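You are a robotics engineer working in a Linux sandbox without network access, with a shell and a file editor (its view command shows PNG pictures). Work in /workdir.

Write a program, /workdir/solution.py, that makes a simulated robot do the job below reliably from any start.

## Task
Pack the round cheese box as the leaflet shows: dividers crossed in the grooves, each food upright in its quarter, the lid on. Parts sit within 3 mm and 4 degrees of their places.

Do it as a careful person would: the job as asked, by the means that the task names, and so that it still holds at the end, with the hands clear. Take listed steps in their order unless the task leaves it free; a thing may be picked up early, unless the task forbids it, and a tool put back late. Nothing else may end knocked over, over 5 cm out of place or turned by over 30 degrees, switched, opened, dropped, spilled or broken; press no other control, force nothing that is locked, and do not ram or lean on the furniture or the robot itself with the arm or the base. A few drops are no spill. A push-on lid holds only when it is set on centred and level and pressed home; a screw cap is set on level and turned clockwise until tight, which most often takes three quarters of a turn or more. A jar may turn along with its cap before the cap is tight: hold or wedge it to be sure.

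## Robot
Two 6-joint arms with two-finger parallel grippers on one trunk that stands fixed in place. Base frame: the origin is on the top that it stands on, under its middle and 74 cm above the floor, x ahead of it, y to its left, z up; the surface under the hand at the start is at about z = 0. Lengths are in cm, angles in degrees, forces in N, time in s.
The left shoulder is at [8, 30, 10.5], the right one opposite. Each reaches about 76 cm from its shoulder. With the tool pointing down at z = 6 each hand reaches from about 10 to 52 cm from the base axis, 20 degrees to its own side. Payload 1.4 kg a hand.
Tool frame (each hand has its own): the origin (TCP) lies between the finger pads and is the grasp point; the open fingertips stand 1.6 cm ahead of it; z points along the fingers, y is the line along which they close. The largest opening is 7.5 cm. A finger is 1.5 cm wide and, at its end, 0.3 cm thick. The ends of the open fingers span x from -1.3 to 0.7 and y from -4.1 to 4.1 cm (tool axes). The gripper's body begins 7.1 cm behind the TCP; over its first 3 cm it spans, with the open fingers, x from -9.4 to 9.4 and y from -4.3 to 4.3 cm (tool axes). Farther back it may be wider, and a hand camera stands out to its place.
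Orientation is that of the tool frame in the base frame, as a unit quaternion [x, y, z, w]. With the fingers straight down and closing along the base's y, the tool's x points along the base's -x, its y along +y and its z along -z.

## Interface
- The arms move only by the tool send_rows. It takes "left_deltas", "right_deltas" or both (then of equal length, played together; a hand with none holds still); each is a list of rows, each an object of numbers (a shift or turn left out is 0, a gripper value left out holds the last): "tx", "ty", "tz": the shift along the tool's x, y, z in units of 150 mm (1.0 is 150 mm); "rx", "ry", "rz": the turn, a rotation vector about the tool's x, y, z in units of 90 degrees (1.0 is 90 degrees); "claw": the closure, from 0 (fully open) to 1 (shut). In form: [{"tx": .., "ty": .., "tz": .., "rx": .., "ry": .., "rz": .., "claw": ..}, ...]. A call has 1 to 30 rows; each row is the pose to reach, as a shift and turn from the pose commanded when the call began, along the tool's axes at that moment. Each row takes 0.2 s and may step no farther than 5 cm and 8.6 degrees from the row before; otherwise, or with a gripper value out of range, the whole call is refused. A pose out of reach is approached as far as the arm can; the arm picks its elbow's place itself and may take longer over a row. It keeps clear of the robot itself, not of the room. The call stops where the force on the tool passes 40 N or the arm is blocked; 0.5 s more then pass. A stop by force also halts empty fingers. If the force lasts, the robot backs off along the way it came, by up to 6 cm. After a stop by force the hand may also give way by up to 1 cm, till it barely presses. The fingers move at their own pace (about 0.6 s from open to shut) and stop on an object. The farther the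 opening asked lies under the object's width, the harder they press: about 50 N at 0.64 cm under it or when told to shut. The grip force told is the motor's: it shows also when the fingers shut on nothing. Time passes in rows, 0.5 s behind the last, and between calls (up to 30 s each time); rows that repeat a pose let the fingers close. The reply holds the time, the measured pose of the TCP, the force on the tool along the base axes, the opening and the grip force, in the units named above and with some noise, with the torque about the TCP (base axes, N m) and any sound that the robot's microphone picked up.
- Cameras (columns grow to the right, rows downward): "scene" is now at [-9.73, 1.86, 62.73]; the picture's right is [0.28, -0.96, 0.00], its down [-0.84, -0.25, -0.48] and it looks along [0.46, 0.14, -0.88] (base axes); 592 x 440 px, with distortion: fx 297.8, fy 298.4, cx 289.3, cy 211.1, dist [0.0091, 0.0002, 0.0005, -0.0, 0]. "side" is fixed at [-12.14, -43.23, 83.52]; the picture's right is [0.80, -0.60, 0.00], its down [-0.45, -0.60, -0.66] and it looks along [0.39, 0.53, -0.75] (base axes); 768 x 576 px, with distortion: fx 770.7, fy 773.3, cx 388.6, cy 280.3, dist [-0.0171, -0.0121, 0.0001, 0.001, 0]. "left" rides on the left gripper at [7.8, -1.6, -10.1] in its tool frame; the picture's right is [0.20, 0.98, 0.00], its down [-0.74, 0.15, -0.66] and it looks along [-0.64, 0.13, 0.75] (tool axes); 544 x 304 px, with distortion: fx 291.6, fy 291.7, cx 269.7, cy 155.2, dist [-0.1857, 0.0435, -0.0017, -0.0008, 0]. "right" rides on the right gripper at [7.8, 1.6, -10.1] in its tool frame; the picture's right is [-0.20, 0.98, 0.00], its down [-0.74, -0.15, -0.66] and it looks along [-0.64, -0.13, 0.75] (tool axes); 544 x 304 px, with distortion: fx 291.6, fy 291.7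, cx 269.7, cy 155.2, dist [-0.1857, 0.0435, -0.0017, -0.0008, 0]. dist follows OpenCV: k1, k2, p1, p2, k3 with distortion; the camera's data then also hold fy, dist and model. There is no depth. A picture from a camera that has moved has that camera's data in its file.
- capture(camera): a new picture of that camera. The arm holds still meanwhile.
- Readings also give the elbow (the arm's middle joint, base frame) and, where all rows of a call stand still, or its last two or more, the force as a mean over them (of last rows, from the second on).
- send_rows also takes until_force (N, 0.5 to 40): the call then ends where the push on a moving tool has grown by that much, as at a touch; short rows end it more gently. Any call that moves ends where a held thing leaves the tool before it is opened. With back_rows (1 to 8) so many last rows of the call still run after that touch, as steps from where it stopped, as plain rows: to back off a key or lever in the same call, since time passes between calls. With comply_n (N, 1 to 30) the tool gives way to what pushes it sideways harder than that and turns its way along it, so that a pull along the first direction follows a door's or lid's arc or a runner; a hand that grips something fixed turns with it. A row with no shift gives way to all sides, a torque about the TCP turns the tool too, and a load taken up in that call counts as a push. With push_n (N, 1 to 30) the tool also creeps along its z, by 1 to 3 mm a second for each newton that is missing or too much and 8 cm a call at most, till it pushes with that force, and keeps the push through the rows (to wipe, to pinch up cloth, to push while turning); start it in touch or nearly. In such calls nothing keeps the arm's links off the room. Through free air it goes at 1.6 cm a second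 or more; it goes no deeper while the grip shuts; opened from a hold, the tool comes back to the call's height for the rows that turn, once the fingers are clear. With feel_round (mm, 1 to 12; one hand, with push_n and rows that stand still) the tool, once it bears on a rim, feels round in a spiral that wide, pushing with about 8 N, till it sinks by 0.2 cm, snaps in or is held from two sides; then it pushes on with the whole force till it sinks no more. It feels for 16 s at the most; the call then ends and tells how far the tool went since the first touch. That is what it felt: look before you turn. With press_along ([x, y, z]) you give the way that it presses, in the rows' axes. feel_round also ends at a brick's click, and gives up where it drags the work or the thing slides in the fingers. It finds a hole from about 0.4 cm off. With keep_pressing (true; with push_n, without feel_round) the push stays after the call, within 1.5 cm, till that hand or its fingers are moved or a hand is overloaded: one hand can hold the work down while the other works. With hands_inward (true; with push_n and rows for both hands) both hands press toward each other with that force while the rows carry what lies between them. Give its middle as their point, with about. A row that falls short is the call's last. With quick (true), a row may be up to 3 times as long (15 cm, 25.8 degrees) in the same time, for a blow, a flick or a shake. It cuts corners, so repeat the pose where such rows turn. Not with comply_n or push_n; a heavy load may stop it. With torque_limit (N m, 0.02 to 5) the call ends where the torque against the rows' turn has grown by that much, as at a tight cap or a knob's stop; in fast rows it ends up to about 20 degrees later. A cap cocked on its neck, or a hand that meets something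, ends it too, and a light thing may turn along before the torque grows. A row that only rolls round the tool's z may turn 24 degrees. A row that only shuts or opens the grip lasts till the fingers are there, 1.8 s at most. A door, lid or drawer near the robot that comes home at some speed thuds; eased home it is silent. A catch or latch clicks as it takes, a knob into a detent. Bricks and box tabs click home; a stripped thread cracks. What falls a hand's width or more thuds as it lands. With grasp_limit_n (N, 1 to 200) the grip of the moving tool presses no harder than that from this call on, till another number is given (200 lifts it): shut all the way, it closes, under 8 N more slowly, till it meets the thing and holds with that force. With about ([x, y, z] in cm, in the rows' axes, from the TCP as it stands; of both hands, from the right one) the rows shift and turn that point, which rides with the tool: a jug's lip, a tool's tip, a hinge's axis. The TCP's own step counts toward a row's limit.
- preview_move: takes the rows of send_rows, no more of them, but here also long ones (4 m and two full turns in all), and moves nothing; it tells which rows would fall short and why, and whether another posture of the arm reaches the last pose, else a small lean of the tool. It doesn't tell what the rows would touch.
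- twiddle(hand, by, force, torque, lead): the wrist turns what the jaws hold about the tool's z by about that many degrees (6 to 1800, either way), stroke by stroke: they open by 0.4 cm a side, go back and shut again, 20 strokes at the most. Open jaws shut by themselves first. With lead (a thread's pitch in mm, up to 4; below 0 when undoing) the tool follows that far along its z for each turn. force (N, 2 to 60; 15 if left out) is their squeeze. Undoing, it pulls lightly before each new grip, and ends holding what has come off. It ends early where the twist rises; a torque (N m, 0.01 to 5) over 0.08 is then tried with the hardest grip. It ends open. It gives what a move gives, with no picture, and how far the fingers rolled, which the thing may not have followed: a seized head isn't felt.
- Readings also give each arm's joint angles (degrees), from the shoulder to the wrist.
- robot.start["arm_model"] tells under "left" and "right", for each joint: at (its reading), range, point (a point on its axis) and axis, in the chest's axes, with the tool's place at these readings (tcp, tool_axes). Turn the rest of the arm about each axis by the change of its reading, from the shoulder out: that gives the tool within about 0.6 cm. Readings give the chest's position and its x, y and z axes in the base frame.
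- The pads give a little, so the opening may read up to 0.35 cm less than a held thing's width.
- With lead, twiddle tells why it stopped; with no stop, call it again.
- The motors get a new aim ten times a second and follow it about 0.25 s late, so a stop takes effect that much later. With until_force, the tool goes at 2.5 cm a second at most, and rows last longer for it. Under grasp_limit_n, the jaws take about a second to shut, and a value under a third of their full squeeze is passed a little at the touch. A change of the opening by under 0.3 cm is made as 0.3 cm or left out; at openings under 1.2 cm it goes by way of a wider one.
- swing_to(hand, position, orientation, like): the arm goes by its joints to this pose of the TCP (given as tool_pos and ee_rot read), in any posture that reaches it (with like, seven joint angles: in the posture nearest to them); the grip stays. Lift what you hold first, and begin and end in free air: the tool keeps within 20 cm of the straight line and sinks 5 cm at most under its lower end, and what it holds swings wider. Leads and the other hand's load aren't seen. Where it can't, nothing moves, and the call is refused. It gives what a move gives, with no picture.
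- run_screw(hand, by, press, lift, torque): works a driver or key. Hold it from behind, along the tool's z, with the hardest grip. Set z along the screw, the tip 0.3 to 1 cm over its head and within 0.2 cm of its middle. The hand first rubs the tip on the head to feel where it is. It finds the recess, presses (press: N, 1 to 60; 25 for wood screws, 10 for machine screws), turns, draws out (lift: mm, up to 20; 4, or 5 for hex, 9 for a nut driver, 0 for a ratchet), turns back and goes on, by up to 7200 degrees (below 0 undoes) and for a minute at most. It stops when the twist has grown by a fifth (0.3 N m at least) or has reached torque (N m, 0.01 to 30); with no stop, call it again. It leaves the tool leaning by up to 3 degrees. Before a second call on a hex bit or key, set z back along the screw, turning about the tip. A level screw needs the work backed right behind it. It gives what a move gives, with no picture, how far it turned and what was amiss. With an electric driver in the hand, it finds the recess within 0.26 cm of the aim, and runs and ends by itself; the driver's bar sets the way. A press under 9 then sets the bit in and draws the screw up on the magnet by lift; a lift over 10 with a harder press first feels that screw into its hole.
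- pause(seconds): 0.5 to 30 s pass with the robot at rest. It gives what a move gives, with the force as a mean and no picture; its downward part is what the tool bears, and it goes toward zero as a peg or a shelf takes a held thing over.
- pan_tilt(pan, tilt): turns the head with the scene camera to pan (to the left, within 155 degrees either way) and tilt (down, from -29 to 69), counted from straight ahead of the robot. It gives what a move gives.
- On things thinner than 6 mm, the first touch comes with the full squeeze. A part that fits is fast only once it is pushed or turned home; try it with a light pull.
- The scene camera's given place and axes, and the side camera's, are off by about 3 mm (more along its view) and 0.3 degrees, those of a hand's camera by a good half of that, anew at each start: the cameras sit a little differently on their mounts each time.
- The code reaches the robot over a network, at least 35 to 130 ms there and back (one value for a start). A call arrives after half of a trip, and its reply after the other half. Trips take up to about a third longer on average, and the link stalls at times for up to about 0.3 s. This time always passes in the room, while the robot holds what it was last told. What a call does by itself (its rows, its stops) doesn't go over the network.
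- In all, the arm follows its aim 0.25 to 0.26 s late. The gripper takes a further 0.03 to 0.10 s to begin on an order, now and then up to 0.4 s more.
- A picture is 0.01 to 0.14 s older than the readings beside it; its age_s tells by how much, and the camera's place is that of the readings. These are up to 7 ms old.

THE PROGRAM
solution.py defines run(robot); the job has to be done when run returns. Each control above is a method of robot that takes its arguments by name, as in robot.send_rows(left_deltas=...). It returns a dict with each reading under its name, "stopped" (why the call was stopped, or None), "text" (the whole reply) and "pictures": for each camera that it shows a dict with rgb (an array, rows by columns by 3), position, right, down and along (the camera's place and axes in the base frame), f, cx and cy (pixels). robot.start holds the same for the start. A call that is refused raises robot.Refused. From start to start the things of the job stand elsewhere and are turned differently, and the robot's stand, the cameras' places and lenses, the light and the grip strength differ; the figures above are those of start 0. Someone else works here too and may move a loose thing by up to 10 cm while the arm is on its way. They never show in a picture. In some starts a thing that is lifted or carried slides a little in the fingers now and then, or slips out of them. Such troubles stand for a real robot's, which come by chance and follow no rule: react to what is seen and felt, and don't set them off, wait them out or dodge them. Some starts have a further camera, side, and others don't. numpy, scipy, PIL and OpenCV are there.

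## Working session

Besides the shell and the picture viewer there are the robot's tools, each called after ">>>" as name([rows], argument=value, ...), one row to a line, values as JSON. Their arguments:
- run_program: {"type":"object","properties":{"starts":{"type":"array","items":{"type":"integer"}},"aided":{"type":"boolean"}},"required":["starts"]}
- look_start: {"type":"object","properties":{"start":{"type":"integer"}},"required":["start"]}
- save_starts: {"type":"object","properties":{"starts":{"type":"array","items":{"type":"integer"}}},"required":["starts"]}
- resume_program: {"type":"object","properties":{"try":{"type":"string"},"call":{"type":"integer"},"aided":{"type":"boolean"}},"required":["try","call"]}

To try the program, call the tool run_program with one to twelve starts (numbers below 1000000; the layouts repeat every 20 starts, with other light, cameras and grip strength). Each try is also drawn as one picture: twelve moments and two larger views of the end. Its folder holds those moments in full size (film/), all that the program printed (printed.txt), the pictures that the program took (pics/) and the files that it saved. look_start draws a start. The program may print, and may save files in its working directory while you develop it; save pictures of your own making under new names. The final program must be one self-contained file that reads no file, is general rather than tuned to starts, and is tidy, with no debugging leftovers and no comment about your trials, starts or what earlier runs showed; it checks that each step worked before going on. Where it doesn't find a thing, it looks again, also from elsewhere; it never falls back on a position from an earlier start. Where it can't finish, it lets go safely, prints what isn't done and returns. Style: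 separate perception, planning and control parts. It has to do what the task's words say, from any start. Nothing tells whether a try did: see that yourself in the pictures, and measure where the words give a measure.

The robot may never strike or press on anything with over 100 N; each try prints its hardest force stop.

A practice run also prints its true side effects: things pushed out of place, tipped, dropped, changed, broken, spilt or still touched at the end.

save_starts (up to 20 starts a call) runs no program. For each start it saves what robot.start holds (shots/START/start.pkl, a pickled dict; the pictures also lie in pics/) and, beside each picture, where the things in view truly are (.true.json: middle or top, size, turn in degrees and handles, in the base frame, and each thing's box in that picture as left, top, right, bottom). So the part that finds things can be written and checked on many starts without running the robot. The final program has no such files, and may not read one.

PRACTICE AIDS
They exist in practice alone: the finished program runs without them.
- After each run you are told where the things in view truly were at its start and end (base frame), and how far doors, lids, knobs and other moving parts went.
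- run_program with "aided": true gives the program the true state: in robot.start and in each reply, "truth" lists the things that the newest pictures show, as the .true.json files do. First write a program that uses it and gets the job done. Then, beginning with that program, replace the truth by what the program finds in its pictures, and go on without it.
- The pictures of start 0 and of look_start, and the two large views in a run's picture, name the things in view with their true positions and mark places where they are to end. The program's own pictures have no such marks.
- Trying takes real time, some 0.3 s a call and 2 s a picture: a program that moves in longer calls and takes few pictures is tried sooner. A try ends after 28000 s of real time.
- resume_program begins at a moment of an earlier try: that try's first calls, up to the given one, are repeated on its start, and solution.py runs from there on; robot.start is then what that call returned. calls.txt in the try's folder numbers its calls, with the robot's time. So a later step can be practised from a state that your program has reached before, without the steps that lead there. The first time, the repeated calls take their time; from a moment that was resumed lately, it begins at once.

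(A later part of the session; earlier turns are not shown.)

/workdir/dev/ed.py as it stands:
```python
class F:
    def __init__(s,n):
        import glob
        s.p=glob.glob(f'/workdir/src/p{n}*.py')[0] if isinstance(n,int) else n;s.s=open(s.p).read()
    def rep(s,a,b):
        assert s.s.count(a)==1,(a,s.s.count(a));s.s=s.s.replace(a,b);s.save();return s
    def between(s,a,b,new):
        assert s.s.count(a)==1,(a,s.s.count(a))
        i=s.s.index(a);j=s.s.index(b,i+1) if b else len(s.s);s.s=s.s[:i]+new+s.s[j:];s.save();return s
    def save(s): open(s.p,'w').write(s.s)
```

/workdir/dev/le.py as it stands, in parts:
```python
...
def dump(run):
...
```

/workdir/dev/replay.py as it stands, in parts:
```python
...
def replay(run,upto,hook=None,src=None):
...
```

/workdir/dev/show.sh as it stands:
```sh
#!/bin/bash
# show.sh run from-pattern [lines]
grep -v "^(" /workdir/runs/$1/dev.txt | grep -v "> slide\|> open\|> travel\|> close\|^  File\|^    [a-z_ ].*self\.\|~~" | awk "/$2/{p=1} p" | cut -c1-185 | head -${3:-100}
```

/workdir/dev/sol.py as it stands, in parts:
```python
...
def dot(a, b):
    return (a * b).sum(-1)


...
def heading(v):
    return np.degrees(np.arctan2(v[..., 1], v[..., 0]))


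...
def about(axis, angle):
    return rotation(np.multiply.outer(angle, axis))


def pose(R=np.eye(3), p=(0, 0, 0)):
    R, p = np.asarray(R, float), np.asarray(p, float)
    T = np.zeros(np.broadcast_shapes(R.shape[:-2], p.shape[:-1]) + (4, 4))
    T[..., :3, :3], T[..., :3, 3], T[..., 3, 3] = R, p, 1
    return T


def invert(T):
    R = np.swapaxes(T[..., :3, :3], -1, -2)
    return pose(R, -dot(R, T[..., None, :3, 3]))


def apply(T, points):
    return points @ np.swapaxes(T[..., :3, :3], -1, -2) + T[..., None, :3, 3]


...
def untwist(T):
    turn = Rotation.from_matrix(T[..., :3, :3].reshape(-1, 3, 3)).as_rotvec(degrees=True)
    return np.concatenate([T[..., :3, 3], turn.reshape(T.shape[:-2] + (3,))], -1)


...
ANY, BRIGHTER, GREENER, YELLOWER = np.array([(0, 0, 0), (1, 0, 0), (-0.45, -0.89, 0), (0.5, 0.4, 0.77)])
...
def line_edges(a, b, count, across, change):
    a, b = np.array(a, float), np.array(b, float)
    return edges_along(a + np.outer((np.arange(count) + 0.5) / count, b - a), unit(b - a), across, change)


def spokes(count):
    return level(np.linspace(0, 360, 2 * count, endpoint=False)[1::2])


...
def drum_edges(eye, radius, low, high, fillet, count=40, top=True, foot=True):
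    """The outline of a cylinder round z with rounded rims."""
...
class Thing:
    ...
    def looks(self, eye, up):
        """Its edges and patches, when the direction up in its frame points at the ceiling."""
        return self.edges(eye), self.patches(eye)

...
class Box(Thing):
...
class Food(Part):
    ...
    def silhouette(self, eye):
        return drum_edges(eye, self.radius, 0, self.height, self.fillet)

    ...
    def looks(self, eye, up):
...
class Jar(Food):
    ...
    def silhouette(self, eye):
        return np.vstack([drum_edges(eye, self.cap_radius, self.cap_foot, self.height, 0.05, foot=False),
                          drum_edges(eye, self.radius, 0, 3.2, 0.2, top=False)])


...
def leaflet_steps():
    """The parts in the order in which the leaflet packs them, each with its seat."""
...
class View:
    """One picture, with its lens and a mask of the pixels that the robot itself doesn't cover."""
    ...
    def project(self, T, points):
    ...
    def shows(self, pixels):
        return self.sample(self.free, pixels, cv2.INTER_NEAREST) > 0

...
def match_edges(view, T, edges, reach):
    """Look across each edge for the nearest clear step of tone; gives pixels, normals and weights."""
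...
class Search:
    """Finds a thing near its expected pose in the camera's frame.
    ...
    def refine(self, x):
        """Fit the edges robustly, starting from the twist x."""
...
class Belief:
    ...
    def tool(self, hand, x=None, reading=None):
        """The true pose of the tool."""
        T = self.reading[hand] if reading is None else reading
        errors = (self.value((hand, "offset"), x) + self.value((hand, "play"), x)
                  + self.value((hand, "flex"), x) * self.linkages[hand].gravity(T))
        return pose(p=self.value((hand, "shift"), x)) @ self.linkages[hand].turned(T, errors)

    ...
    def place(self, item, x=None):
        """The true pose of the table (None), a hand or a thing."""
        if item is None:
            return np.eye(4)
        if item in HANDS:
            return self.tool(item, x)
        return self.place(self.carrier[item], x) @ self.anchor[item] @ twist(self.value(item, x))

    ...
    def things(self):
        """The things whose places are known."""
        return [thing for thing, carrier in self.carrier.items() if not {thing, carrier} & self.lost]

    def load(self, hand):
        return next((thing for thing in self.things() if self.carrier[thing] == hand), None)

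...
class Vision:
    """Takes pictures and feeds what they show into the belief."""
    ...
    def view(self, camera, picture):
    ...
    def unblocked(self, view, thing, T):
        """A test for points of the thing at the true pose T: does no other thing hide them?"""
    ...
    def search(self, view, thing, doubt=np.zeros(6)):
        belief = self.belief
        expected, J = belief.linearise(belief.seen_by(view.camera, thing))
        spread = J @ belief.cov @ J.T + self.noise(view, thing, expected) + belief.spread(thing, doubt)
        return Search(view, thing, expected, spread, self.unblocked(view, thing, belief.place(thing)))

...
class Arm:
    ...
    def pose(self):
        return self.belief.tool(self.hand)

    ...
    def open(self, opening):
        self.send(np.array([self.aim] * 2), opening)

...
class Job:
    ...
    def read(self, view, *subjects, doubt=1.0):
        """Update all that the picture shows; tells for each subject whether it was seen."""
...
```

View /workdir/start0/pics/000_side.png

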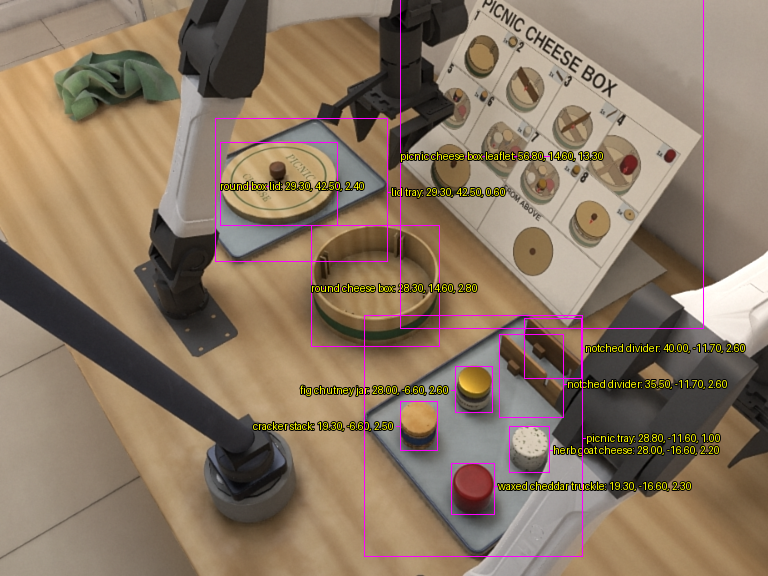

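```bash
cd /workdir/dev; for r in 028_start182 028_start187 028_start189 028_start192; do ./show.sh $r "place_food cheddar" 32 | cut -c1-150 | grep -v PIC | awk '/inspect/{exit} {print}' | tail -17; echo; done
```

```text
    > settle [31.60 12.85 9.61]y-41.9 p24.8 r0.1 0.15
      settled [-0.03 0.02 -0.10] [-0.1 0.3 -0.3]
      obs box ok n154 q0.94 c0.88 off [0.08 0.02 -0.04] [-0.2 0.0 -0.3] est [28.13 15.95 2.79] tilt0.1 yaw-86.8 TRUE [27.7 15.6 2.8] yaw-87.0
      obs cheddar ok n39 q0.90 c0.67 off [0.16 -0.04 -0.05] [-0.1 -2.4 0.0] est [3.15 3.22 7.63] tilt0.3 err [0.08 0.08 -0.07] tilt1
     #104 t221 l 9 rows   rd [31.25 12.22 4.82]y-45.0 p25.3 r0.9 F [-0 0 0] w 4.33 4.4  
      obs box ok n182 q0.86 c0.46 off [-0.00 0.01 0.05] [-0.1 -0.0 -0.2] est [28.13 15.95 2.79] tilt0.1 yaw-86.8 TRUE [27.7 15.6 2.8] yaw-87.0
      obs jar FAIL n104 q0.86 c0.29 off [0.03 0.05 -0.01] [-0.1 -0.1 0.0] est [23.28 -0.82 2.58] tilt0.1 err [-0.00 0.16 -0.04] tilt0
    > settle [31.58 12.86 4.43]y-41.9 p24.7 r0.1 0.06
      #106 t222 l 2 rows   rd [31.31 12.18 4.47]y-45.0 p25.2 r0.8 F [1 0 0] w 4.33 4.4  
      settled [-0.03 0.05 -0.02] [0.0 0.2 -0.1]
    > stand cheddar box 0.5
     > let_go cheddar box
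       #107 t224 l 2 rows  0.3320000000000001 rd [31.37 12.14 4.42]y-45.1 p25.7 r0.9 F [0 -1 0] w 5.02 0.0  
       #108 t225 l 6 rows   rd [31.40 12.11 8.95]y-45.1 p25.8 r0.8 F [-0 0 -2] w 5.02 0.1  
      obs box ok n181 q0.90 c0.86 off [-0.03 0.01 -0.05] [-0.2 0.1 -0.0] est [28.13 15.95 2.79] tilt0.1 yaw-86.8 TRUE [27.7 15.6 2.8] yaw-87.0
      obs cheddar ok n28 q0.86 c0.89 off [-0.25 -0.05 0.02] [-0.0 -0.0 -0.0] est [3.11 3.08 2.36] tilt0.0 err [-0.06 -0.05 -0.04] tilt0
  PACKED cheddar [0.22 0.00 0.00] est [3.11 3.08 2.36] tilt0.0 err [-0.06 -0.05 -0.04] tilt0

     #91 t186 l 4 rows   rd [24.59 27.68 9.48]y-54.0 p13.5 r-3.1 F [0 1 0] w 4.21 7.7  
    > settle [24.73 28.12 9.67]y-55.3 p14.7 r0.0 0.15
      settled [0.08 -0.04 0.12] [0.0 -0.1 -0.4]
      obs box ok n149 q0.94 c0.90 off [-0.00 0.03 -0.02] [-0.0 0.0 0.1] est [21.88 32.24 2.80] tilt0.1 yaw-100.3 TRUE [21.6 31.9 2.8] yaw-100.0
      obs cheddar ok n39 q0.82 c0.68 off [0.10 0.00 -0.07] [-0.0 -2.0 -0.0] est [3.28 3.31 7.87] tilt0.2 err [0.13 -0.01 -0.03] tilt0
     #93 t190 l 9 rows   rd [24.49 27.70 4.55]y-54.6 p13.5 r-2.9 F [2 0 1] w 4.21 7.4  
      obs box ok n178 q0.85 c0.74 off [-0.02 0.01 0.05] [-0.1 0.1 0.1] est [21.89 32.24 2.80] tilt0.1 yaw-100.3 TRUE [21.6 31.9 2.8] yaw-100.0
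    > settle [24.74 28.12 4.48]y-55.3 p14.6 r0.0 0.06
      #95 t191 l 2 rows   rd [24.48 27.76 4.22]y-54.5 p13.5 r-3.0 F [-1 -0 1] w 4.21 7.7  
      settled [-0.03 0.04 0.04] [0.2 -0.0 0.1]
    > stand cheddar box 0.5
     > let_go cheddar box
       #96 t192 l 2 rows  0.3100952380952381 rd [24.47 27.74 4.22]y-54.5 p13.5 r-3.0 F [0 -0 0] w 5.21 0.0  
       #97 t194 l 6 rows   rd [24.58 27.70 8.45]y-54.5 p13.7 r-2.9 F [-1 -0 -2] w 5.21 0.1  
      obs box ok n177 q0.90 c0.89 off [-0.01 0.00 -0.04] [-0.1 0.0 0.2] est [21.89 32.24 2.80] tilt0.1 yaw-100.3 TRUE [21.6 31.9 2.8] yaw-100.0
      obs cheddar ok n33 q0.88 c0.71 off [-0.13 -0.01 -0.04] [-0.1 -0.0 0.0] est [3.15 3.13 2.36] tilt0.0 err [-0.02 -0.09 -0.04] tilt0
  PACKED cheddar [0.16 0.00 0.01] est [3.15 3.13 2.36] tilt0.0 err [-0.02 -0.09 -0.04] tilt0

     #114 t221 l 4 rows   rd [33.71 8.29 10.03]y-2.8 p31.9 r0.3 F [0 -0 -0] w 4.19 6.4  
    > settle [33.73 7.72 10.38]y-1.8 p33.4 r0.0 0.15
      settled [-0.05 -0.04 -0.00] [-0.0 0.2 0.2]
      obs box ok n183 q0.97 c0.68 off [-0.04 0.01 -0.00] [-0.1 -0.1 0.0] est [32.05 11.44 2.81] tilt0.2 yaw-99.3 TRUE [31.8 11.7 2.8] yaw-99.0
      obs cheddar ok n42 q0.88 c0.47 off [-0.03 0.04 -0.16] [-0.6 0.1 0.0] est [3.38 3.15 7.71] tilt0.1 err [0.01 0.29 0.00] tilt3
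     #116 t224 l 9 rows   rd [33.78 8.41 5.26]y-2.7 p32.0 r0.3 F [-0 -1 0] w 4.19 6.8  
      obs box ok n195 q0.74 c0.72 off [0.03 -0.01 0.05] [-0.1 -0.1 -0.0] est [32.05 11.43 2.81] tilt0.2 yaw-99.3 TRUE [31.8 11.7 2.8] yaw-99.0
    > settle [33.76 7.72 5.20]y-1.8 p33.4 r0.0 0.06
      #118 t225 l 2 rows   rd [33.80 8.31 4.85]y-2.7 p32.0 r0.2 F [0 -1 2] w 4.19 6.3  
      settled [0.04 0.01 -0.04] [-0.1 -0.0 0.0]
    > stand cheddar box 0.5
     > let_go cheddar box
       #119 t226 l 2 rows  0.3320000000000001 rd [33.78 8.31 4.84]y-2.7 p31.9 r0.2 F [0 -1 0] w 4.99 0.1  
       #120 t228 l 5 rows   rd [33.87 8.34 8.37]y-2.7 p32.0 r0.2 F [-1 -0 -1] w 4.99 0.2  
      obs box ok n224 q0.89 c0.59 off [-0.08 0.00 0.03] [-0.0 -0.1 0.0] est [32.04 11.43 2.81] tilt0.2 yaw-99.3 TRUE [31.8 11.7 2.8] yaw-99.0
      obs cheddar ok n28 q0.93 c0.85 off [-0.26 0.07 -0.04] [0.1 -0.0 -0.0] est [3.19 3.13 2.36] tilt0.0 err [-0.05 0.07 -0.05] tilt0
  PACKED cheddar [0.13 -0.00 0.01] est [3.19 3.13 2.36] tilt0.0 err [-0.05 0.07 -0.05] tilt0

     #96 t198 l 4 rows   rd [26.69 26.33 9.91]y-37.5 p12.4 r0.6 F [0 1 1] w 4.26 6.5  
    > settle [26.56 26.91 9.64]y-40.0 p9.6 r0.0 0.15
      settled [0.04 -0.05 0.05] [0.0 -0.4 0.2]
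      obs box ok n155 q0.98 c0.93 off [0.01 -0.01 -0.04] [-0.0 0.1 -0.3] est [23.05 29.85 2.80] tilt0.1 yaw-85.0 TRUE [23.2 29.5 2.8] yaw-85.0
      obs cheddar ok n37 q0.86 c0.68 off [0.02 0.03 0.02] [-0.2 -1.2 -0.0] est [3.25 3.31 7.78] tilt0.4 err [0.07 0.08 -0.13] tilt0
     #98 t202 l 9 rows   rd [26.66 26.33 4.95]y-37.4 p12.1 r0.6 F [0 1 1] w 4.26 6.6  
      obs box ok n180 q0.90 c0.74 off [0.02 0.04 0.00] [0.1 0.2 -0.1] est [23.05 29.85 2.80] tilt0.1 yaw-85.0 TRUE [23.2 29.5 2.8] yaw-85.0
    > settle [26.57 26.90 4.46]y-40.0 p9.6 r0.1 0.06
      #100 t203 l 2 rows   rd [26.72 26.32 4.61]y-37.4 p12.1 r0.6 F [-1 2 1] w 4.26 6.0  
      settled [0.06 0.00 -0.03] [-0.0 0.0 -0.1]
    > stand cheddar box 0.5
     > let_go cheddar box
       #101 t204 l 2 rows  0.3320000000000001 rd [26.73 26.33 4.61]y-37.4 p11.9 r0.5 F [0 0 0] w 4.97 0.0  
       #102 t206 l 6 rows   rd [26.70 26.39 8.77]y-37.2 p11.9 r0.5 F [1 -1 -1] w 4.97 0.0  
      obs box ok n180 q0.95 c0.91 off [-0.03 0.01 -0.02] [-0.0 0.1 0.0] est [23.05 29.85 2.80] tilt0.1 yaw-85.0 TRUE [23.2 29.5 2.8] yaw-85.0
      obs cheddar ok n38 q0.87 c0.66 off [-0.15 0.05 -0.08] [0.0 0.0 0.0] est [3.13 3.23 2.36] tilt0.0 err [-0.06 -0.00 -0.05] tilt0
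  PACKED cheddar [0.12 0.00 0.00] est [3.13 3.23 2.36] tilt0.0 err [-0.06 -0.00 -0.05] tilt0
```

```bash
cd /workdir/dev; cat rp.py; cat replay.py; cat build.py
```

```text
"state(run, call): job (with the CURRENT code's classes) just before that call, and the log"
import pickle,os,numpy as np,sol
class Stop(BaseException): pass
def _raw(run,upto):
    log=pickle.load(open(f'/workdir/runs/{run}/log.pkl','rb'))
    src=open(f'/workdir/runs/{run}/solution.py').read();code=src.split('# ---------------- dev harness')[0]
    ns={'_L':lambda *a:0,'_sn':lambda t:t.name,'_v':lambda *a:'','_Dev':type('D',(),{'log':log})};exec(code,ns)
    if "open('log.pkl','wb'))" in src: exec(src.split("open('log.pkl','wb'))")[1],ns)
    class R:
        start=log[0][2];i=0
        class Refused(Exception): pass
        def __getattr__(s,n):
            def g(**k):
                if R.i+1>=upto or R.i+1>=len(log): raise Stop
                R.i+=1;assert log[R.i][0]==n,(R.i,n,log[R.i][0]);return log[R.i][2]
            return g
    ns['print']=lambda *a:0
    job=ns['_Dev'].job=ns['Job'](R())
    try: job.run()
    except Stop: pass
    return job,log
def state(run,call):
    fn=f'/tmp/st_{run}_{call}.pkl'
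    if not os.path.exists(fn):
        job,log=_raw(run,call)
        for o in [job,job.belief,job.vision,job.planner,job.box,job.leaflet,*job.parts,*job.arms.values(),*job.belief.linkages.values(),*getattr(job.belief,"trays",[]),*getattr(job.belief,"racks",[])]:
            o.__class__=getattr(sol,type(o).__name__)
            if hasattr(o,'robot'): o.robot=None
        pickle.dump((job,log[call][2]),open(fn,'wb'))
    job,o=pickle.load(open(fn,'rb'))
    for old,new in zip(job.parts,sol.leaflet_steps()): vars(old).update(vars(new))
    return job,o
def draw(view,B,V,thing,rgb,name=None,im=None):
    import cv2
    im=cv2.resize(rgb[...,::-1],None,fx=1.5,fy=1.5,interpolation=cv2.INTER_CUBIC) if im is None else im
    e=V.search(view,thing);q=view.project(e.expected,e.model(e.expected)[0][:,:3])
    for a in q[view.shows(q)]: cv2.circle(im,tuple(np.round((a+.5)*1.5-.5).astype(int)),1,(255,0,255),-1)
    if name: cv2.imwrite(name,im)
    return im
"replay(run, upto, hook): re-run the run's own solution on its log; returns (module namespace, job)"
import pickle,os,numpy as np
class Stop(BaseException): pass
def replay(run,upto,hook=None,src=None):
    log=pickle.load(open(f'/workdir/runs/{run}/log.pkl','rb'))
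    ns={};code=open(src or f'/workdir/runs/{run}/solution.py').read().split('# ---------------- dev harness')[0];exec(code,ns)
    class R:
        start=log[0][2];i=0
        class Refused(Exception): pass
        def __getattr__(s,n):
            def g(**k):
                if hook: hook(R.i,ns,job,log)
                if R.i>=upto or R.i+1>=len(log): raise Stop
                R.i+=1;assert log[R.i][0]==n,(R.i,n,log[R.i][0]);return log[R.i][2]
            return g
    job=ns['Job'](R())
    try: job.run()
    except Stop: pass
    return ns,job,log
import glob,sys
src=''.join(open(f).read() for f in sorted(glob.glob('/workdir/src/p*.py'))).rstrip()+'\n'
open('/workdir/dev/sol.py','w').write(src)
if len(sys.argv)>1:
    if sys.argv[1]!='final':
        for f in sys.argv[1:]: src+='\n\n'+open(f'/workdir/dev/{f}.py').read()
    open('/workdir/solution.py','w').write(src)
```

```bash
cd /workdir/dev; cat > st2.py <<'E'
"bias of the food estimate along the tool's forward direction, stage by stage"
import re,glob,sys,numpy as np,collections
D=collections.defaultdict(list)
for f in sorted(sum([glob.glob(f'/workdir/runs/{p}*/dev.txt') for p in sys.argv[1:]],[])):
    L=open(f).read().split('\n');yaw=0;by=-90;stage=None;k=0;food=None
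    for l in L:
        m=re.search(r'rd \[.*\]y(\S+) p(\S+) ',l)
        if m: yaw=float(m[1]);pitch=float(m[2])
        m=re.search(r'obs box ok.* yaw(\S+) TRUE',l)
        if m: by=float(m[1])
        m=re.search(r'> (take|place_food) (\w+)',l)
        if m: stage,food,k=m[1],m[2],0
        if re.search(r'> (inspect|set_aside|pass_on)',l): stage=None
        m=re.search(r'obs (\w+) ok.* off \[(\S+) (\S+) (\S+)\] \[(\S+) (\S+) (\S+)\] est .* err \[(\S+) (\S+) (\S+)\]',l)
        if m and m[1]==food and stage and food in('cheddar','crackers','goat','jar'):
            v=np.array(m.groups()[1:],float);a=np.radians(yaw-by);e=v[6:]
            if np.abs(e).max()<.5 and k<3: D[food,stage,k].append([e[0]*np.cos(a)+e[1]*np.sin(a),-e[0]*np.sin(a)+e[1]*np.cos(a),e[2],v[0],v[1],v[2],v[4]])
            k+=1
np.set_printoptions(suppress=True,precision=2,linewidth=200)
for k in sorted(D,key=lambda k:(k[0],k[1]!='take',k[2])):
    v=np.array(D[k]);print('%-28s'%(k,),len(v),'err fwd,left,up',v.mean(0)[:3],'sd',v.std(0)[:3],'off',np.median(v,0)[3:])
E
python st2.py 024 028
```

```text
('cheddar', 'take', 0)       33 err fwd,left,up [ 0.03  0.01 -0.04] sd [0.14 0.15 0.01] off [0.   0.   0.06 0.  ]
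('cheddar', 'take', 1)       32 err fwd,left,up [ 0.03  0.02 -0.04] sd [0.14 0.15 0.01] off [-0.01  0.02  0.04  0.  ]
('cheddar', 'take', 2)       31 err fwd,left,up [ 0.12  0.05 -0.  ] sd [0.13 0.14 0.04] off [ 0.23  0.02 -0.04 -3.1 ]
('cheddar', 'place_food', 0) 31 err fwd,left,up [ 0.1   0.01 -0.05] sd [0.08 0.1  0.07] off [ 0.17  0.01 -0.07 -2.4 ]
('cheddar', 'place_food', 1) 31 err fwd,left,up [ 0.1  -0.02 -0.06] sd [0.07 0.11 0.06] off [ 0.12  0.02 -0.05 -2.2 ]
('cheddar', 'place_food', 2) 32 err fwd,left,up [-0.02 -0.01 -0.04] sd [0.08 0.1  0.01] off [-0.11  0.01 -0.06  0.  ]
('crackers', 'take', 0)      25 err fwd,left,up [ 0.03  0.   -0.04] sd [0.12 0.1  0.01] off [-0.04 -0.04  0.11  0.1 ]
('crackers', 'take', 1)      25 err fwd,left,up [ 0.03  0.   -0.04] sd [0.11 0.1  0.01] off [-0.04  0.    0.1   0.  ]
('crackers', 'take', 2)      25 err fwd,left,up [0.06 0.05 0.07] sd [0.12 0.1  0.11] off [ 0.05  0.    0.05 -0.2 ]
('crackers', 'place_food', 0) 24 err fwd,left,up [ 0.05 -0.   -0.02] sd [0.06 0.11 0.1 ] off [ 0.03  0.    0.02 -0.3 ]
('crackers', 'place_food', 1) 24 err fwd,left,up [ 0.02 -0.01 -0.01] sd [0.06 0.09 0.08] off [ 0.01  0.    0.01 -0.25]
('crackers', 'place_food', 2) 24 err fwd,left,up [ 0.03 -0.   -0.07] sd [0.05 0.08 0.  ] off [-0.06  0.01  0.03  0.  ]
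('goat', 'take', 0)          32 err fwd,left,up [ 0.05 -0.03 -0.05] sd [0.14 0.1  0.1 ] off [ 0.01 -0.05  0.04 -0.1 ]
('goat', 'take', 1)          32 err fwd,left,up [ 0.04 -0.04 -0.05] sd [0.12 0.1  0.09] off [-0.01 -0.03  0.06 -0.1 ]
('goat', 'take', 2)          32 err fwd,left,up [ 0.1  -0.05 -0.03] sd [0.12 0.12 0.1 ] off [ 0.01  0.    0.04 -1.5 ]
('goat', 'place_food', 0)    25 err fwd,left,up [ 0.06 -0.01  0.01] sd [0.07 0.04 0.05] off [ 0.02  0.    0.03 -1.3 ]
('goat', 'place_food', 1)    25 err fwd,left,up [ 0.06 -0.01  0.01] sd [0.08 0.04 0.05] off [-0.02  0.    0.03 -1.  ]
('goat', 'place_food', 2)    25 err fwd,left,up [ 0.11  0.   -0.04] sd [0.05 0.04 0.01] off [ 0.09 -0.01 -0.08  0.1 ]
('jar', 'take', 0)           28 err fwd,left,up [ 0.02 -0.07 -0.04] sd [0.09 0.08 0.02] off [-0.07  0.01  0.09  0.  ]
('jar', 'take', 1)           28 err fwd,left,up [ 0.02 -0.07 -0.04] sd [0.09 0.08 0.02] off [-0.07  0.    0.05 -0.1 ]
('jar', 'take', 2)           28 err fwd,left,up [ 0.06 -0.1   0.02] sd [0.12 0.11 0.09] off [-0.03  0.01  0.04 -0.45]
('jar', 'place_food', 0)     26 err fwd,left,up [-0.01 -0.05  0.08] sd [0.06 0.07 0.07] off [-0.06  0.02  0.06 -0.35]
('jar', 'place_food', 1)     26 err fwd,left,up [-0.03 -0.06  0.08] sd [0.06 0.06 0.07] off [-0.07  0.02  0.05 -0.2 ]
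('jar', 'place_food', 2)     26 err fwd,left,up [ 0.05 -0.03 -0.05] sd [0.06 0.06 0.01] off [ 0.14 -0.01 -0.03  0.  ]
```

```bash
cd /workdir/dev; cat > hs.py <<'E'
"snapshots of near looks at foods in place_food: (view, pose of the food in the camera frame by truth, belief pose)"
import sys,pickle,glob,copy,numpy as np,sol
from replay import replay
TN={'cheddar':'waxed cheddar truckle','crackers':'cracker stack','goat cheese':'herb goat cheese','jar':'fig chutney jar'}
for run in sys.argv[1:]:
    out=[];st={'done':0}
    def hook(i,ns,job,log):
        if st['done']: return
        st['done']=1;J=ns['Job'];rd=J.read;pf=J.place_food;ins=J.inspect
        def place_food(s,food,turn):
            st['k']=0;st['f']=food
            try: pf(s,food,turn)
            finally: st['f']=None
        def inspect(s):
            st['k']=10;st['f']='all'
            try: ins(s)
            finally: st['f']=None
        cap=ns['Vision'].capture
        def capture(s,camera):
            o=s.robot.capture(camera=camera);st['o']=o;return s.view(camera,o['pictures'][camera])
        def read(s,view,*subj,**k):
            r=rd(s,view,*subj,**k)
            if st.get('f'):
                th={x['name']:x for x in (lambda t:t['things'] if isinstance(t,dict) else t)(st['o']['truth'])}
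                for f in subj:
                    if f in s.foods and TN[f.name] in th and 'round cheese box' in th and f in s.belief.things():
                        B=s.belief;v=copy.copy(view);v.__class__=sol.View
                        T=B.place(f);c=np.array(th[TN[f.name]]['centre'])-np.array(th['round cheese box']['centre'])*(1,1,0)+B.place(s.box)[:3,3]
                        se=s.vision.search(view,f);e=se.view.looks(f,se.expected)
                        out.append(dict(run=run,name=f.name,k=st['k'],pic=st['o']['pictures'][view.camera],cam=view.camera,free=view.free,pose=view.pose,T=T,c=c,tilt=th[TN[f.name]]['tilt'],tool=B.tool(view.camera),
                           others=[(o.name,B.place(o)) for o in B.things() if o is not f]))
                st['k']+=1
            return r
        J.place_food,J.read,J.inspect,ns['Vision'].capture=place_food,read,inspect,capture
    try: replay(run,10**6,hook)
    except Exception as e: print(run,'ended',repr(e)[:80])
    pickle.dump(out,open(f'/tmp/hs_{run}.pkl','wb'));print(run,len(out))
E
python build.py; (OMP_NUM_THREADS=1 python hs.py 028_start18{2,3,4,5,6,7} > /tmp/a.txt 2>&1 &  OMP_NUM_THREADS=1 python hs.py 028_start18{8,9} 028_start19{0,1,2,3} > /tmp/b.txt 2>&1; wait); cat /tmp/a.txt /tmp/b.txt
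```

```text
028_start182 48
028_start183 42
028_start184 54
028_start185 48
Setback: the right hand was stopped: stopped in row 10 (right hand): the held thing left the tool; the commanded pose is now the measured one
Setback: the left hand was stopped: stopped in row 9 (left hand): the held thing left the tool; the commanded pose is now the measured one
028_start186 40
028_start187 42
028_start188 42
Setback: the right hand was stopped: stopped in row 8 (right hand): the held thing left the tool; the commanded pose is now the measured one
Setback: the left hand was stopped: stopped in row 7 (left hand): the held thing left the tool; the commanded pose is now the measured one
028_start189 48
Setback: the goat cheese has been moved
028_start190 69
028_start191 42
028_start192 57
Setback: the right hand was stopped: stopped in row 8 (right hand): the held thing left the tool; the commanded pose is now the measured one
028_start193 48
```

```bash
cd /workdir/dev; cat > hv.py <<'E'
import sys,pickle,glob,numpy as np,cv2,sol
from sol import *
S=sum([pickle.load(open(f,'rb')) for f in sorted(glob.glob('/tmp/hs_*.pkl'))],[])
foods={f.name:f for f in leaflet_steps()}
def mk(s):
    v=View(s['cam'],s['pic']);v.free=s['free'];v.pose=s['pose'];return v
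if __name__=='__main__':
    ims=[]
    for name,k in (('cheddar',1),('goat cheese',1),('goat cheese',3)):
        row=[]
        for s in [s for s in S if s['name']==name and s['k']==k][:12:4]:
            v=mk(s);f=foods[name];T=invert(v.pose)@s['T'];e=v.looks(f,T)[0];q=v.project(T,e[:,:3]);c=q.mean(0).astype(int)
            im=cv2.resize(s['pic']['rgb'][...,::-1],None,fx=3,fy=3,interpolation=cv2.INTER_CUBIC)
            for a,ok in zip(q,v.shows(q)): cv2.circle(im,tuple(np.round((a+.5)*3-.5).astype(int)),1,(0,255,0) if ok else (255,0,255),-1)
            im=cv2.copyMakeBorder(im,300,300,300,300,0);row.append(im[c[1]*3+300-190:c[1]*3+300+190,c[0]*3+300-220:c[0]*3+300+220])
        ims.append(np.hstack(row))
    cv2.imwrite('m0.png',np.vstack(ims))
E
python hv.py
```

```text
(no output)
```

View /workdir/dev/m0.png

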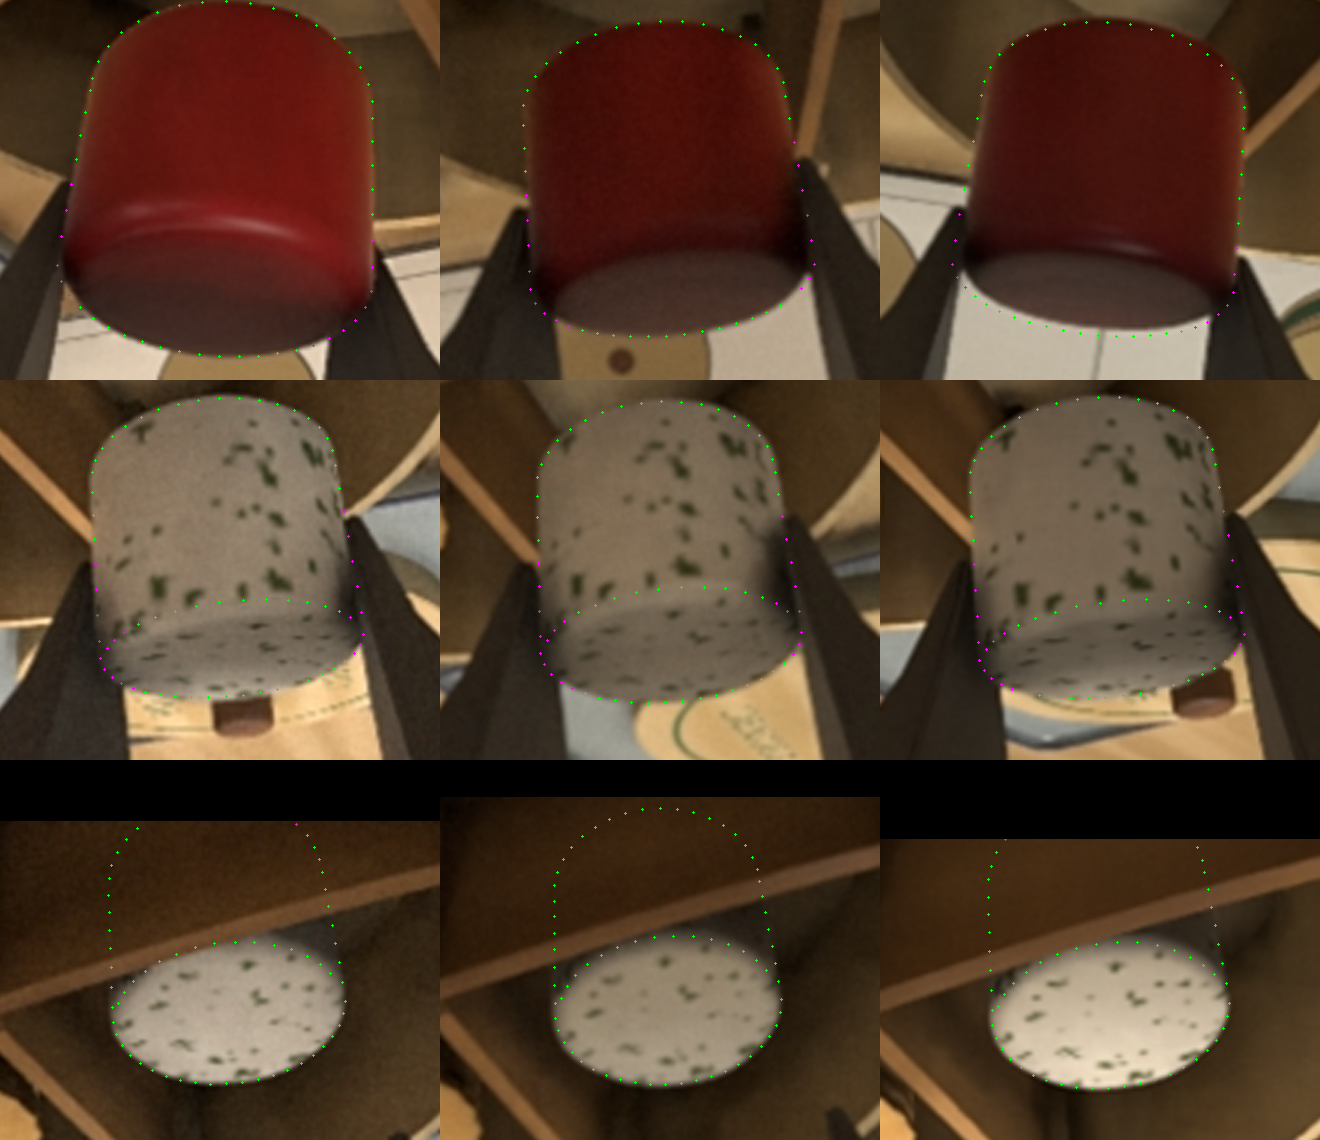

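```bash
cd /workdir/dev; cat > hf.py <<'E'
import sys,copy,numpy as np
from hv import *
np.set_printoptions(suppress=True,precision=2,linewidth=200)
allthings={t.name:t for t in [Box(),*leaflet_steps()]}
def unbl(s,v,T):
    class B:
        def things(b): return [allthings[n] for n,_ in s['others'] if n in allthings]
        def place(b,t): return dict(s['others'])[t.name]
    V=Vision(None,B());return V.unblocked(v,None,T)
def bias(name,ks,**par):
    f=copy.copy(foods[name]);vars(f).update(par);R=[]
    for s in S:
        if s['name']!=name or s['k'] not in ks or s['tilt']>1: continue
        v=s.setdefault('v',None) or mk(s);s['v']=v
        held=s['k']<2
        Tw=pose(about(Z,heading(s['tool'][:3,2]*(1,1,0)+1e-6*X) if s['k']<10 else heading(s['c']-v.pose[:3,3])),s['c']-TH[name]/2*Z)
        if not held: Tw[2,3]=s['T'][2,3]
        if held: Tw[:3,:3]=Tw[:3,:3];
        T=invert(v.pose)@Tw
        sp=np.diag(np.square([.2,.2,.2,1.5,1.5,.01] if held else [.3,.3,.05,.2,.2,.01]))
        fit=Search(v,f,T,sp,unbl(s,v,Tw)).refine(np.zeros(6))
        if fit is None: continue
        o=untwist(invert(T)@fit.pose);R.append(np.r_[o[:3],o[4],fit.edges_found])
    R=np.array(R);return len(R),np.median(R,0),R[:,:3].std(0)
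TH={'cheddar':3.8,'goat cheese':3.6,'crackers':4.1,'jar':4.3}
if __name__=='__main__':
  for name,pars in eval(sys.argv[1]).items():
    for p in pars:
        par=dict(zip(('radius','height','fillet'),p))
        print(name,p)
        for lab,ks in (('held',(0,1)),('let go',(3,)),('inspect',(10,11,12))): print('   %-8s'%lab,*bias(name,ks,**par))
E
python hf.py "{'cheddar':[(2.28,3.72,.28),(2.3,3.8,.3),(2.3,3.8,.45),(2.3,3.8,.6)],'goat cheese':[(2.1,3.5,.15),(2.1,3.6,.15),(2.1,3.6,.3),(2.1,3.6,.45)],'crackers':[(2.155,4.05,.05),(2.15,4.1,.1)],'jar':[(2.09,4.27,.05),(2.1,4.3,.05)]}"
```

```text
cheddar (2.28, 3.72, 0.28)Traceback (most recent call last):
  File "/workdir/dev/hf.py", line 31, in <module>
    for lab,ks in (('held',(0,1)),('let go',(3,)),('inspect',(10,11,12))): print('   %-8s'%lab,*bias(name,ks,**par))
                                                                                                ~~~~^^^^^^^^^^^^^^^
  File "/workdir/dev/hf.py", line 11, in bias
    f=copy.copy(foods[name]);vars(f).update(par);R=[]
      ^^^^^^^^^
AttributeError: 'function' object has no attribute 'copy'
```

```bash
cd /workdir/dev; sed -i 's/copy.copy(foods/copy(foods/' hf.py; python hf.py "{'cheddar':[(2.28,3.72,.28),(2.3,3.8,.3),(2.3,3.8,.45),(2.3,3.8,.6)],'goat cheese':[(2.1,3.5,.15),(2.1,3.6,.15),(2.1,3.6,.3),(2.1,3.6,.45)],'crackers':[(2.155,4.05,.05),(2.15,4.1,.1)],'jar':[(2.09,4.27,.05),(2.1,4.3,.05)]}"
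```

```text
cheddar (2.28, 3.72, 0.28)
   held     26 [ 0.13  0.02 -0.04 -0.19  0.82] [0.05 0.07 0.03]
   let go   16 [-0.09  0.01 -0.01 -0.01  0.85] [0.07 0.04 0.01]
   inspect  168 [-0.06 -0.01 -0.   -0.    0.86] [0.06 0.05 0.  ]
cheddar (2.3, 3.8, 0.3)
   held     26 [ 0.21  0.03 -0.16  0.04  0.84] [0.05 0.07 0.04]
   let go   16 [-0.15 -0.01 -0.01 -0.01  0.78] [0.05 0.06 0.  ]
   inspect  168 [-0.13 -0.02 -0.01 -0.    0.78] [0.07 0.06 0.  ]
cheddar (2.3, 3.8, 0.45)
   held     26 [ 0.06  0.03 -0.02 -0.14  0.74] [0.06 0.07 0.04]
   let go   16 [-0.08  0.   -0.   -0.    0.84] [0.06 0.04 0.01]
   inspect  168 [-0.06 -0.02 -0.   -0.    0.83] [0.07 0.06 0.  ]
cheddar (2.3, 3.8, 0.6)
   held     26 [ 0.04 -0.02  0.07 -0.24  0.59] [0.09 0.06 0.04]
   let go   16 [ 0.    0.02 -0.   -0.    0.88] [0.07 0.05 0.01]
   inspect  168 [ 0.02 -0.01  0.   -0.    0.87] [0.07 0.05 0.01]
goat cheese (2.1, 3.5, 0.15)
   held     26 [ 0.02  0.    0.09 -0.34  0.78] [0.03 0.04 0.02]
   let go   14 [ 0.08  0.01 -0.01  0.01  0.67] [0.05 0.04 0.01]
   inspect  84 [-0.01  0.   -0.01  0.02  0.72] [0.05 0.05 0.  ]
goat cheese (2.1, 3.6, 0.15)
   held     26 [ 0.12 -0.   -0.05  0.29  0.77] [0.04 0.04 0.02]
   let go   14 [-0.03  0.01 -0.02  0.01  0.58] [0.06 0.05 0.01]
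   inspect  84 [-0.06  0.   -0.01  0.01  0.68] [0.05 0.04 0.01]
goat cheese (2.1, 3.6, 0.3)
   held     26 [-0.06 -0.    0.07 -0.41  0.78] [0.03 0.05 0.03]
   let go   14 [ 0.05  0.01 -0.    0.    0.72] [0.05 0.04 0.01]
   inspect  84 [-0.02  0.01 -0.    0.    0.79] [0.05 0.05 0.01]
goat cheese (2.1, 3.6, 0.45)
   held     26 [-0.22  0.01  0.17 -1.18  0.72] [0.07 0.07 0.06]
   let go   14 [0.14 0.01 0.01 0.01 0.77] [0.07 0.03 0.01]
   inspect  84 [ 0.01  0.    0.01 -0.    0.7 ] [0.05 0.05 0.01]
crackers (2.155, 4.05, 0.05)
   held     22 [ 0.02 -0.01  0.04 -0.15  0.84] [0.05 0.05 0.03]
   let go   12 [ 0.03  0.01  0.01 -0.02  0.77] [0.05 0.04 0.01]
   inspect  120 [ 0.01  0.01  0.   -0.    0.81] [0.04 0.05 0.  ]
crackers (2.15, 4.1, 0.1)
   held     22 [-0.01 -0.01  0.02  0.18  0.84] [0.05 0.05 0.03]
   let go   12 [-0.01 -0.    0.03 -0.04  0.71] [0.05 0.04 0.01]
   inspect  120 [-0.02  0.01  0.01 -0.03  0.8 ] [0.04 0.05 0.  ]
jar (2.09, 4.27, 0.05)
   held     25 [-0.07 -0.02  0.11  0.13  0.88] [0.04 0.06 0.03]
   let go   14 [ 0.05 -0.05 -0.01  0.01  0.79] [0.07 0.05 0.01]
   inspect  42 [ 0.05 -0.   -0.01  0.01  0.68] [0.07 0.06 0.01]
jar (2.1, 4.3, 0.05)
   held     25 [-0.04 -0.03  0.07  0.32  0.85] [0.05 0.06 0.05]
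   let go   14 [ 0.03 -0.05 -0.03  0.03  0.82] [0.06 0.05 0.01]
   inspect  42 [ 0.04 -0.   -0.01  0.01  0.68] [0.07 0.06 0.01]
```

```bash
cd /workdir/dev; cp -r ../src ../src_v62b; python - <<'E'
from ed import F
f=F(1)
f.rep('''def drum_edges(eye, radius, low, high, fillet, count=40, top=True, foot=True):
    """The outline of a cylinder round z with rounded rims."""
    out, rows = spokes(count), []
    far = out @ eye < radius
    for z, way, wanted in ((high - fillet, Z, top), (low + fillet, -Z, foot)):
        if wanted:
''','''def drum_edges(eye, radius, low, high, fillets, count=40):
    """The outline of a cylinder round z; fillets round off its lower and upper rim, or are None for a hidden one."""
    out, rows = spokes(count), []
    far = out @ eye < radius
    low, high = low + (fillets[0] or 0), high - (fillets[1] or 0)
    for z, way, fillet in zip((low, high), (-Z, Z), fillets):
        if fillet:
''')
f.rep('''            rows.append(line_edges(side * radius + (low + fillet) * Z, side * radius + (high - fillet) * Z,
                                   max(2, round(2 * (high - low))), side, ANY))''','''            rows.append(line_edges(side * radius + low * Z, side * radius + high * Z, round(2 * (high - low)) + 1,
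                                   side, ANY))''')
f.rep('radius, height, fillet, squeeze','radius, height, fillets, squeeze')
f.rep('self.height, self.fillet = name, radius, height, fillet','self.height, self.fillets = name, radius, height, fillets')
f.rep('0, self.height, self.fillet)','0, self.height, self.fillets)')
f.rep('0.3 * self.fillet','0.3 * self.fillets[1]')
f.rep('self.height, 0.05, foot=False)','self.height, (None, self.fillets[1]))')
f.rep('0, 3.2, 0.2, top=False)','0, 3.15, (self.fillets[0], None))')
f.rep('self.height, 0.25, count=24)','self.height, (0.25, 0.25), 24)')
f.rep('2.28, 3.72, 0.28,','2.3, 3.8, (0.3, 0.6),')
f.rep('2.155, 4.05, 0.05,','2.15, 4.08, (0.08, 0.08),')
f.rep('2.1, 3.5, 0.15,','2.1, 3.6, (0.2, 0.3),')
f.rep('2.09, 4.27, 0.05,','2.1, 4.3, (0.2, 0.05),')
E
python build.py; sed -i "s/'fillet'/'fillets'/" hf.py; python hf.py "{'cheddar':[(2.3,3.8,(.2,.6)),(2.3,3.8,(.3,.6)),(2.3,3.8,(.4,.6)),(2.3,3.8,(.3,.55))],'goat cheese':[(2.1,3.6,(.1,.3)),(2.1,3.6,(.2,.3)),(2.1,3.6,(.2,.25))],'crackers':[(2.15,4.08,(.08,.08))],'jar':[(2.1,4.3,(.2,.05)),(2.1,4.3,(.1,.05))]}"
```

```text
cheddar (2.3, 3.8, (0.2, 0.6))
   held     26 [ 0.18  0.04 -0.02 -0.03  0.79] [0.05 0.07 0.04]
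   let go   16 [ 0.01  0.02 -0.   -0.    0.89] [0.07 0.05 0.01]
   inspect  168 [ 0.02 -0.01 -0.   -0.    0.88] [0.06 0.05 0.  ]
cheddar (2.3, 3.8, (0.3, 0.6))
   held     26 [ 0.13  0.03  0.   -0.09  0.74] [0.06 0.07 0.04]
   let go   16 [ 0.01  0.02 -0.   -0.    0.89] [0.07 0.05 0.01]
   inspect  168 [ 0.02 -0.02 -0.   -0.    0.88] [0.06 0.05 0.01]
cheddar (2.3, 3.8, (0.4, 0.6))
   held     26 [ 0.07  0.01  0.04 -0.12  0.69] [0.07 0.07 0.04]
   let go   16 [ 0.01  0.02 -0.   -0.    0.87] [0.07 0.05 0.01]
   inspect  168 [ 0.02 -0.02 -0.   -0.    0.88] [0.06 0.05 0.01]
cheddar (2.3, 3.8, (0.3, 0.55))
   held     26 [ 0.13  0.03 -0.01 -0.09  0.76] [0.05 0.07 0.04]
   let go   16 [-0.02  0.01 -0.   -0.    0.88] [0.06 0.04 0.01]
   inspect  168 [-0.01 -0.02 -0.   -0.    0.87] [0.06 0.06 0.  ]
goat cheese (2.1, 3.6, (0.1, 0.3))
   held     26 [ 0.11 -0.01  0.02  0.06  0.77] [0.04 0.04 0.02]
   let go   14 [ 0.05  0.   -0.    0.    0.74] [0.05 0.03 0.01]
   inspect  84 [-0.02  0.01 -0.01 -0.    0.8 ] [0.05 0.05 0.  ]
goat cheese (2.1, 3.6, (0.2, 0.3))
   held     26 [ 0.03  0.01  0.04 -0.2   0.79] [0.04 0.05 0.03]
   let go   14 [ 0.05  0.   -0.    0.01  0.74] [0.04 0.04 0.01]
   inspect  84 [-0.02  0.01 -0.   -0.    0.79] [0.05 0.05 0.  ]
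goat cheese (2.1, 3.6, (0.2, 0.25))
   held     26 [ 0.05  0.    0.02 -0.08  0.78] [0.04 0.04 0.02]
   let go   14 [ 0.02 -0.   -0.01  0.01  0.68] [0.04 0.04 0.01]
   inspect  84 [-0.03  0.01 -0.01  0.    0.76] [0.05 0.05 0.  ]
crackers (2.15, 4.08, (0.08, 0.08))
   held     22 [-0.   -0.01  0.03  0.02  0.85] [0.05 0.05 0.03]
   let go   12 [ 0.01  0.    0.02 -0.03  0.72] [0.05 0.04 0.01]
   inspect  120 [-0.01  0.01  0.01 -0.02  0.79] [0.04 0.05 0.01]
jar (2.1, 4.3, (0.2, 0.05))
   held     25 [-0.04 -0.03  0.07  0.33  0.84] [0.05 0.06 0.05]
   let go   14 [ 0.03 -0.05 -0.03  0.03  0.81] [0.06 0.05 0.01]
   inspect  42 [ 0.04  0.   -0.01  0.01  0.66] [0.07 0.06 0.01]
jar (2.1, 4.3, (0.1, 0.05))
   held     25 [-0.05 -0.02  0.08  0.41  0.77] [0.04 0.06 0.05]
   let go   14 [ 0.03 -0.05 -0.03  0.03  0.83] [0.06 0.05 0.01]
   inspect  42 [ 0.04  0.   -0.02  0.01  0.68] [0.07 0.06 0.01]
```

```bash
cd /workdir/dev; cat > hg.py <<'E'
from hf import *
import collections
name=sys.argv[1];f=foods[name];D=collections.defaultdict(list)
for s in S:
    if s['name']!=name or s['k']>3 or s['tilt']>0: continue
    v=mk(s);Tw=pose(about(Z,heading(s['tool'][:3,2]*(1,1,0)+1e-6*X)),s['c']-TH[name]/2*Z);T=invert(v.pose)@Tw
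    e=f.silhouette(invert(T)[:3,3]);e=e[unbl(s,v,Tw)(e[:,:3])];e=e[v.shows(v.project(T,e[:,:3]))]
    if len(e)<10: continue
    tgt,n,w=match_edges(v,T,e,7);d=dot(tgt-v.project(T,e[:,:3]),n)*np.linalg.norm(apply(T,e[:,:3]),axis=1)/v.focal[0]
    for ei,di,wi in zip(e,d,w):
        if wi>.5: D[('side',round(ei[2]*2)/2) if abs(ei[8])<1e-6 else ('rim',int(round(np.degrees(np.arcsin(ei[8]))/12)*12))].append(di)
for k in sorted(D): print(k,len(D[k]),'%.3f'%np.median(D[k]))
E
python hg.py cheddar
```

```text
('rim', -48) 5 -0.063
('rim', -36) 106 -0.048
('rim', -24) 75 -0.086
('rim', -12) 55 -0.111
('rim', 0) 57 -0.053
('rim', 12) 44 -0.005
('rim', 24) 58 0.001
('rim', 36) 119 0.012
('rim', 48) 191 0.060
('rim', 60) 92 0.065
('side', 0.5) 31 -0.083
('side', 1.0) 31 -0.081
('side', 1.5) 37 -0.066
('side', 2.0) 86 -0.051
('side', 2.5) 41 -0.035
('side', 3.0) 34 -0.023
```

```bash
cd /workdir/dev; python hf.py "{'cheddar':[(2.27,3.8,(.3,.55)),(2.27,3.8,(.4,.55)),(2.27,3.76,(.3,.5)),(2.27,3.76,(.4,.5)),(2.25,3.8,(.35,.55)),(2.28,3.78,(.45,.55))],'goat cheese':[(2.1,3.6,(.22,.27))]}"
```

```text
cheddar (2.27, 3.8, (0.3, 0.55))
   held     26 [ 0.08  0.02  0.03 -0.2   0.79] [0.05 0.06 0.04]
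   let go   16 [ 0.01  0.03  0.   -0.    0.91] [0.06 0.05 0.01]
   inspect  168 [ 0.03 -0.02 -0.   -0.    0.88] [0.06 0.05 0.  ]
cheddar (2.27, 3.8, (0.4, 0.55))
   held     26 [ 0.02  0.02  0.06 -0.26  0.7 ] [0.06 0.06 0.04]
   let go   16 [ 0.01  0.03  0.   -0.    0.92] [0.06 0.05 0.01]
   inspect  168 [ 0.03 -0.02 -0.   -0.    0.88] [0.06 0.05 0.  ]
cheddar (2.27, 3.76, (0.3, 0.5))
   held     26 [ 0.07  0.02  0.05 -0.21  0.78] [0.05 0.06 0.04]
   let go   16 [ 0.02  0.03  0.   -0.    0.93] [0.07 0.05 0.01]
   inspect  168 [ 0.03 -0.02 -0.   -0.    0.87] [0.06 0.05 0.  ]
cheddar (2.27, 3.76, (0.4, 0.5))
   held     26 [ 0.01  0.01  0.08 -0.27  0.71] [0.06 0.06 0.04]
   let go   16 [ 0.01  0.03  0.   -0.    0.93] [0.07 0.05 0.01]
   inspect  168 [ 0.03 -0.02 -0.   -0.    0.88] [0.06 0.05 0.  ]
cheddar (2.25, 3.8, (0.35, 0.55))
   held     26 [ 0.01  0.01  0.07 -0.29  0.79] [0.05 0.06 0.05]
   let go   16 [ 0.02 -0.01  0.   -0.    0.9 ] [0.06 0.05 0.01]
   inspect  168 [ 0.04 -0.01  0.   -0.    0.91] [0.05 0.06 0.  ]
cheddar (2.28, 3.78, (0.45, 0.55))
   held     26 [ 0.04  0.    0.07 -0.18  0.68] [0.07 0.06 0.04]
   let go   16 [ 0.02  0.03  0.   -0.    0.92] [0.07 0.05 0.01]
   inspect  168 [ 0.03 -0.02 -0.   -0.    0.88] [0.06 0.05 0.01]
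goat cheese (2.1, 3.6, (0.22, 0.27))
   held     26 [ 0.03  0.01  0.03 -0.15  0.79] [0.04 0.05 0.02]
   let go   14 [ 0.03  0.   -0.01  0.01  0.69] [0.04 0.04 0.01]
   inspect  84 [-0.03  0.01 -0.01  0.    0.78] [0.05 0.05 0.  ]
```

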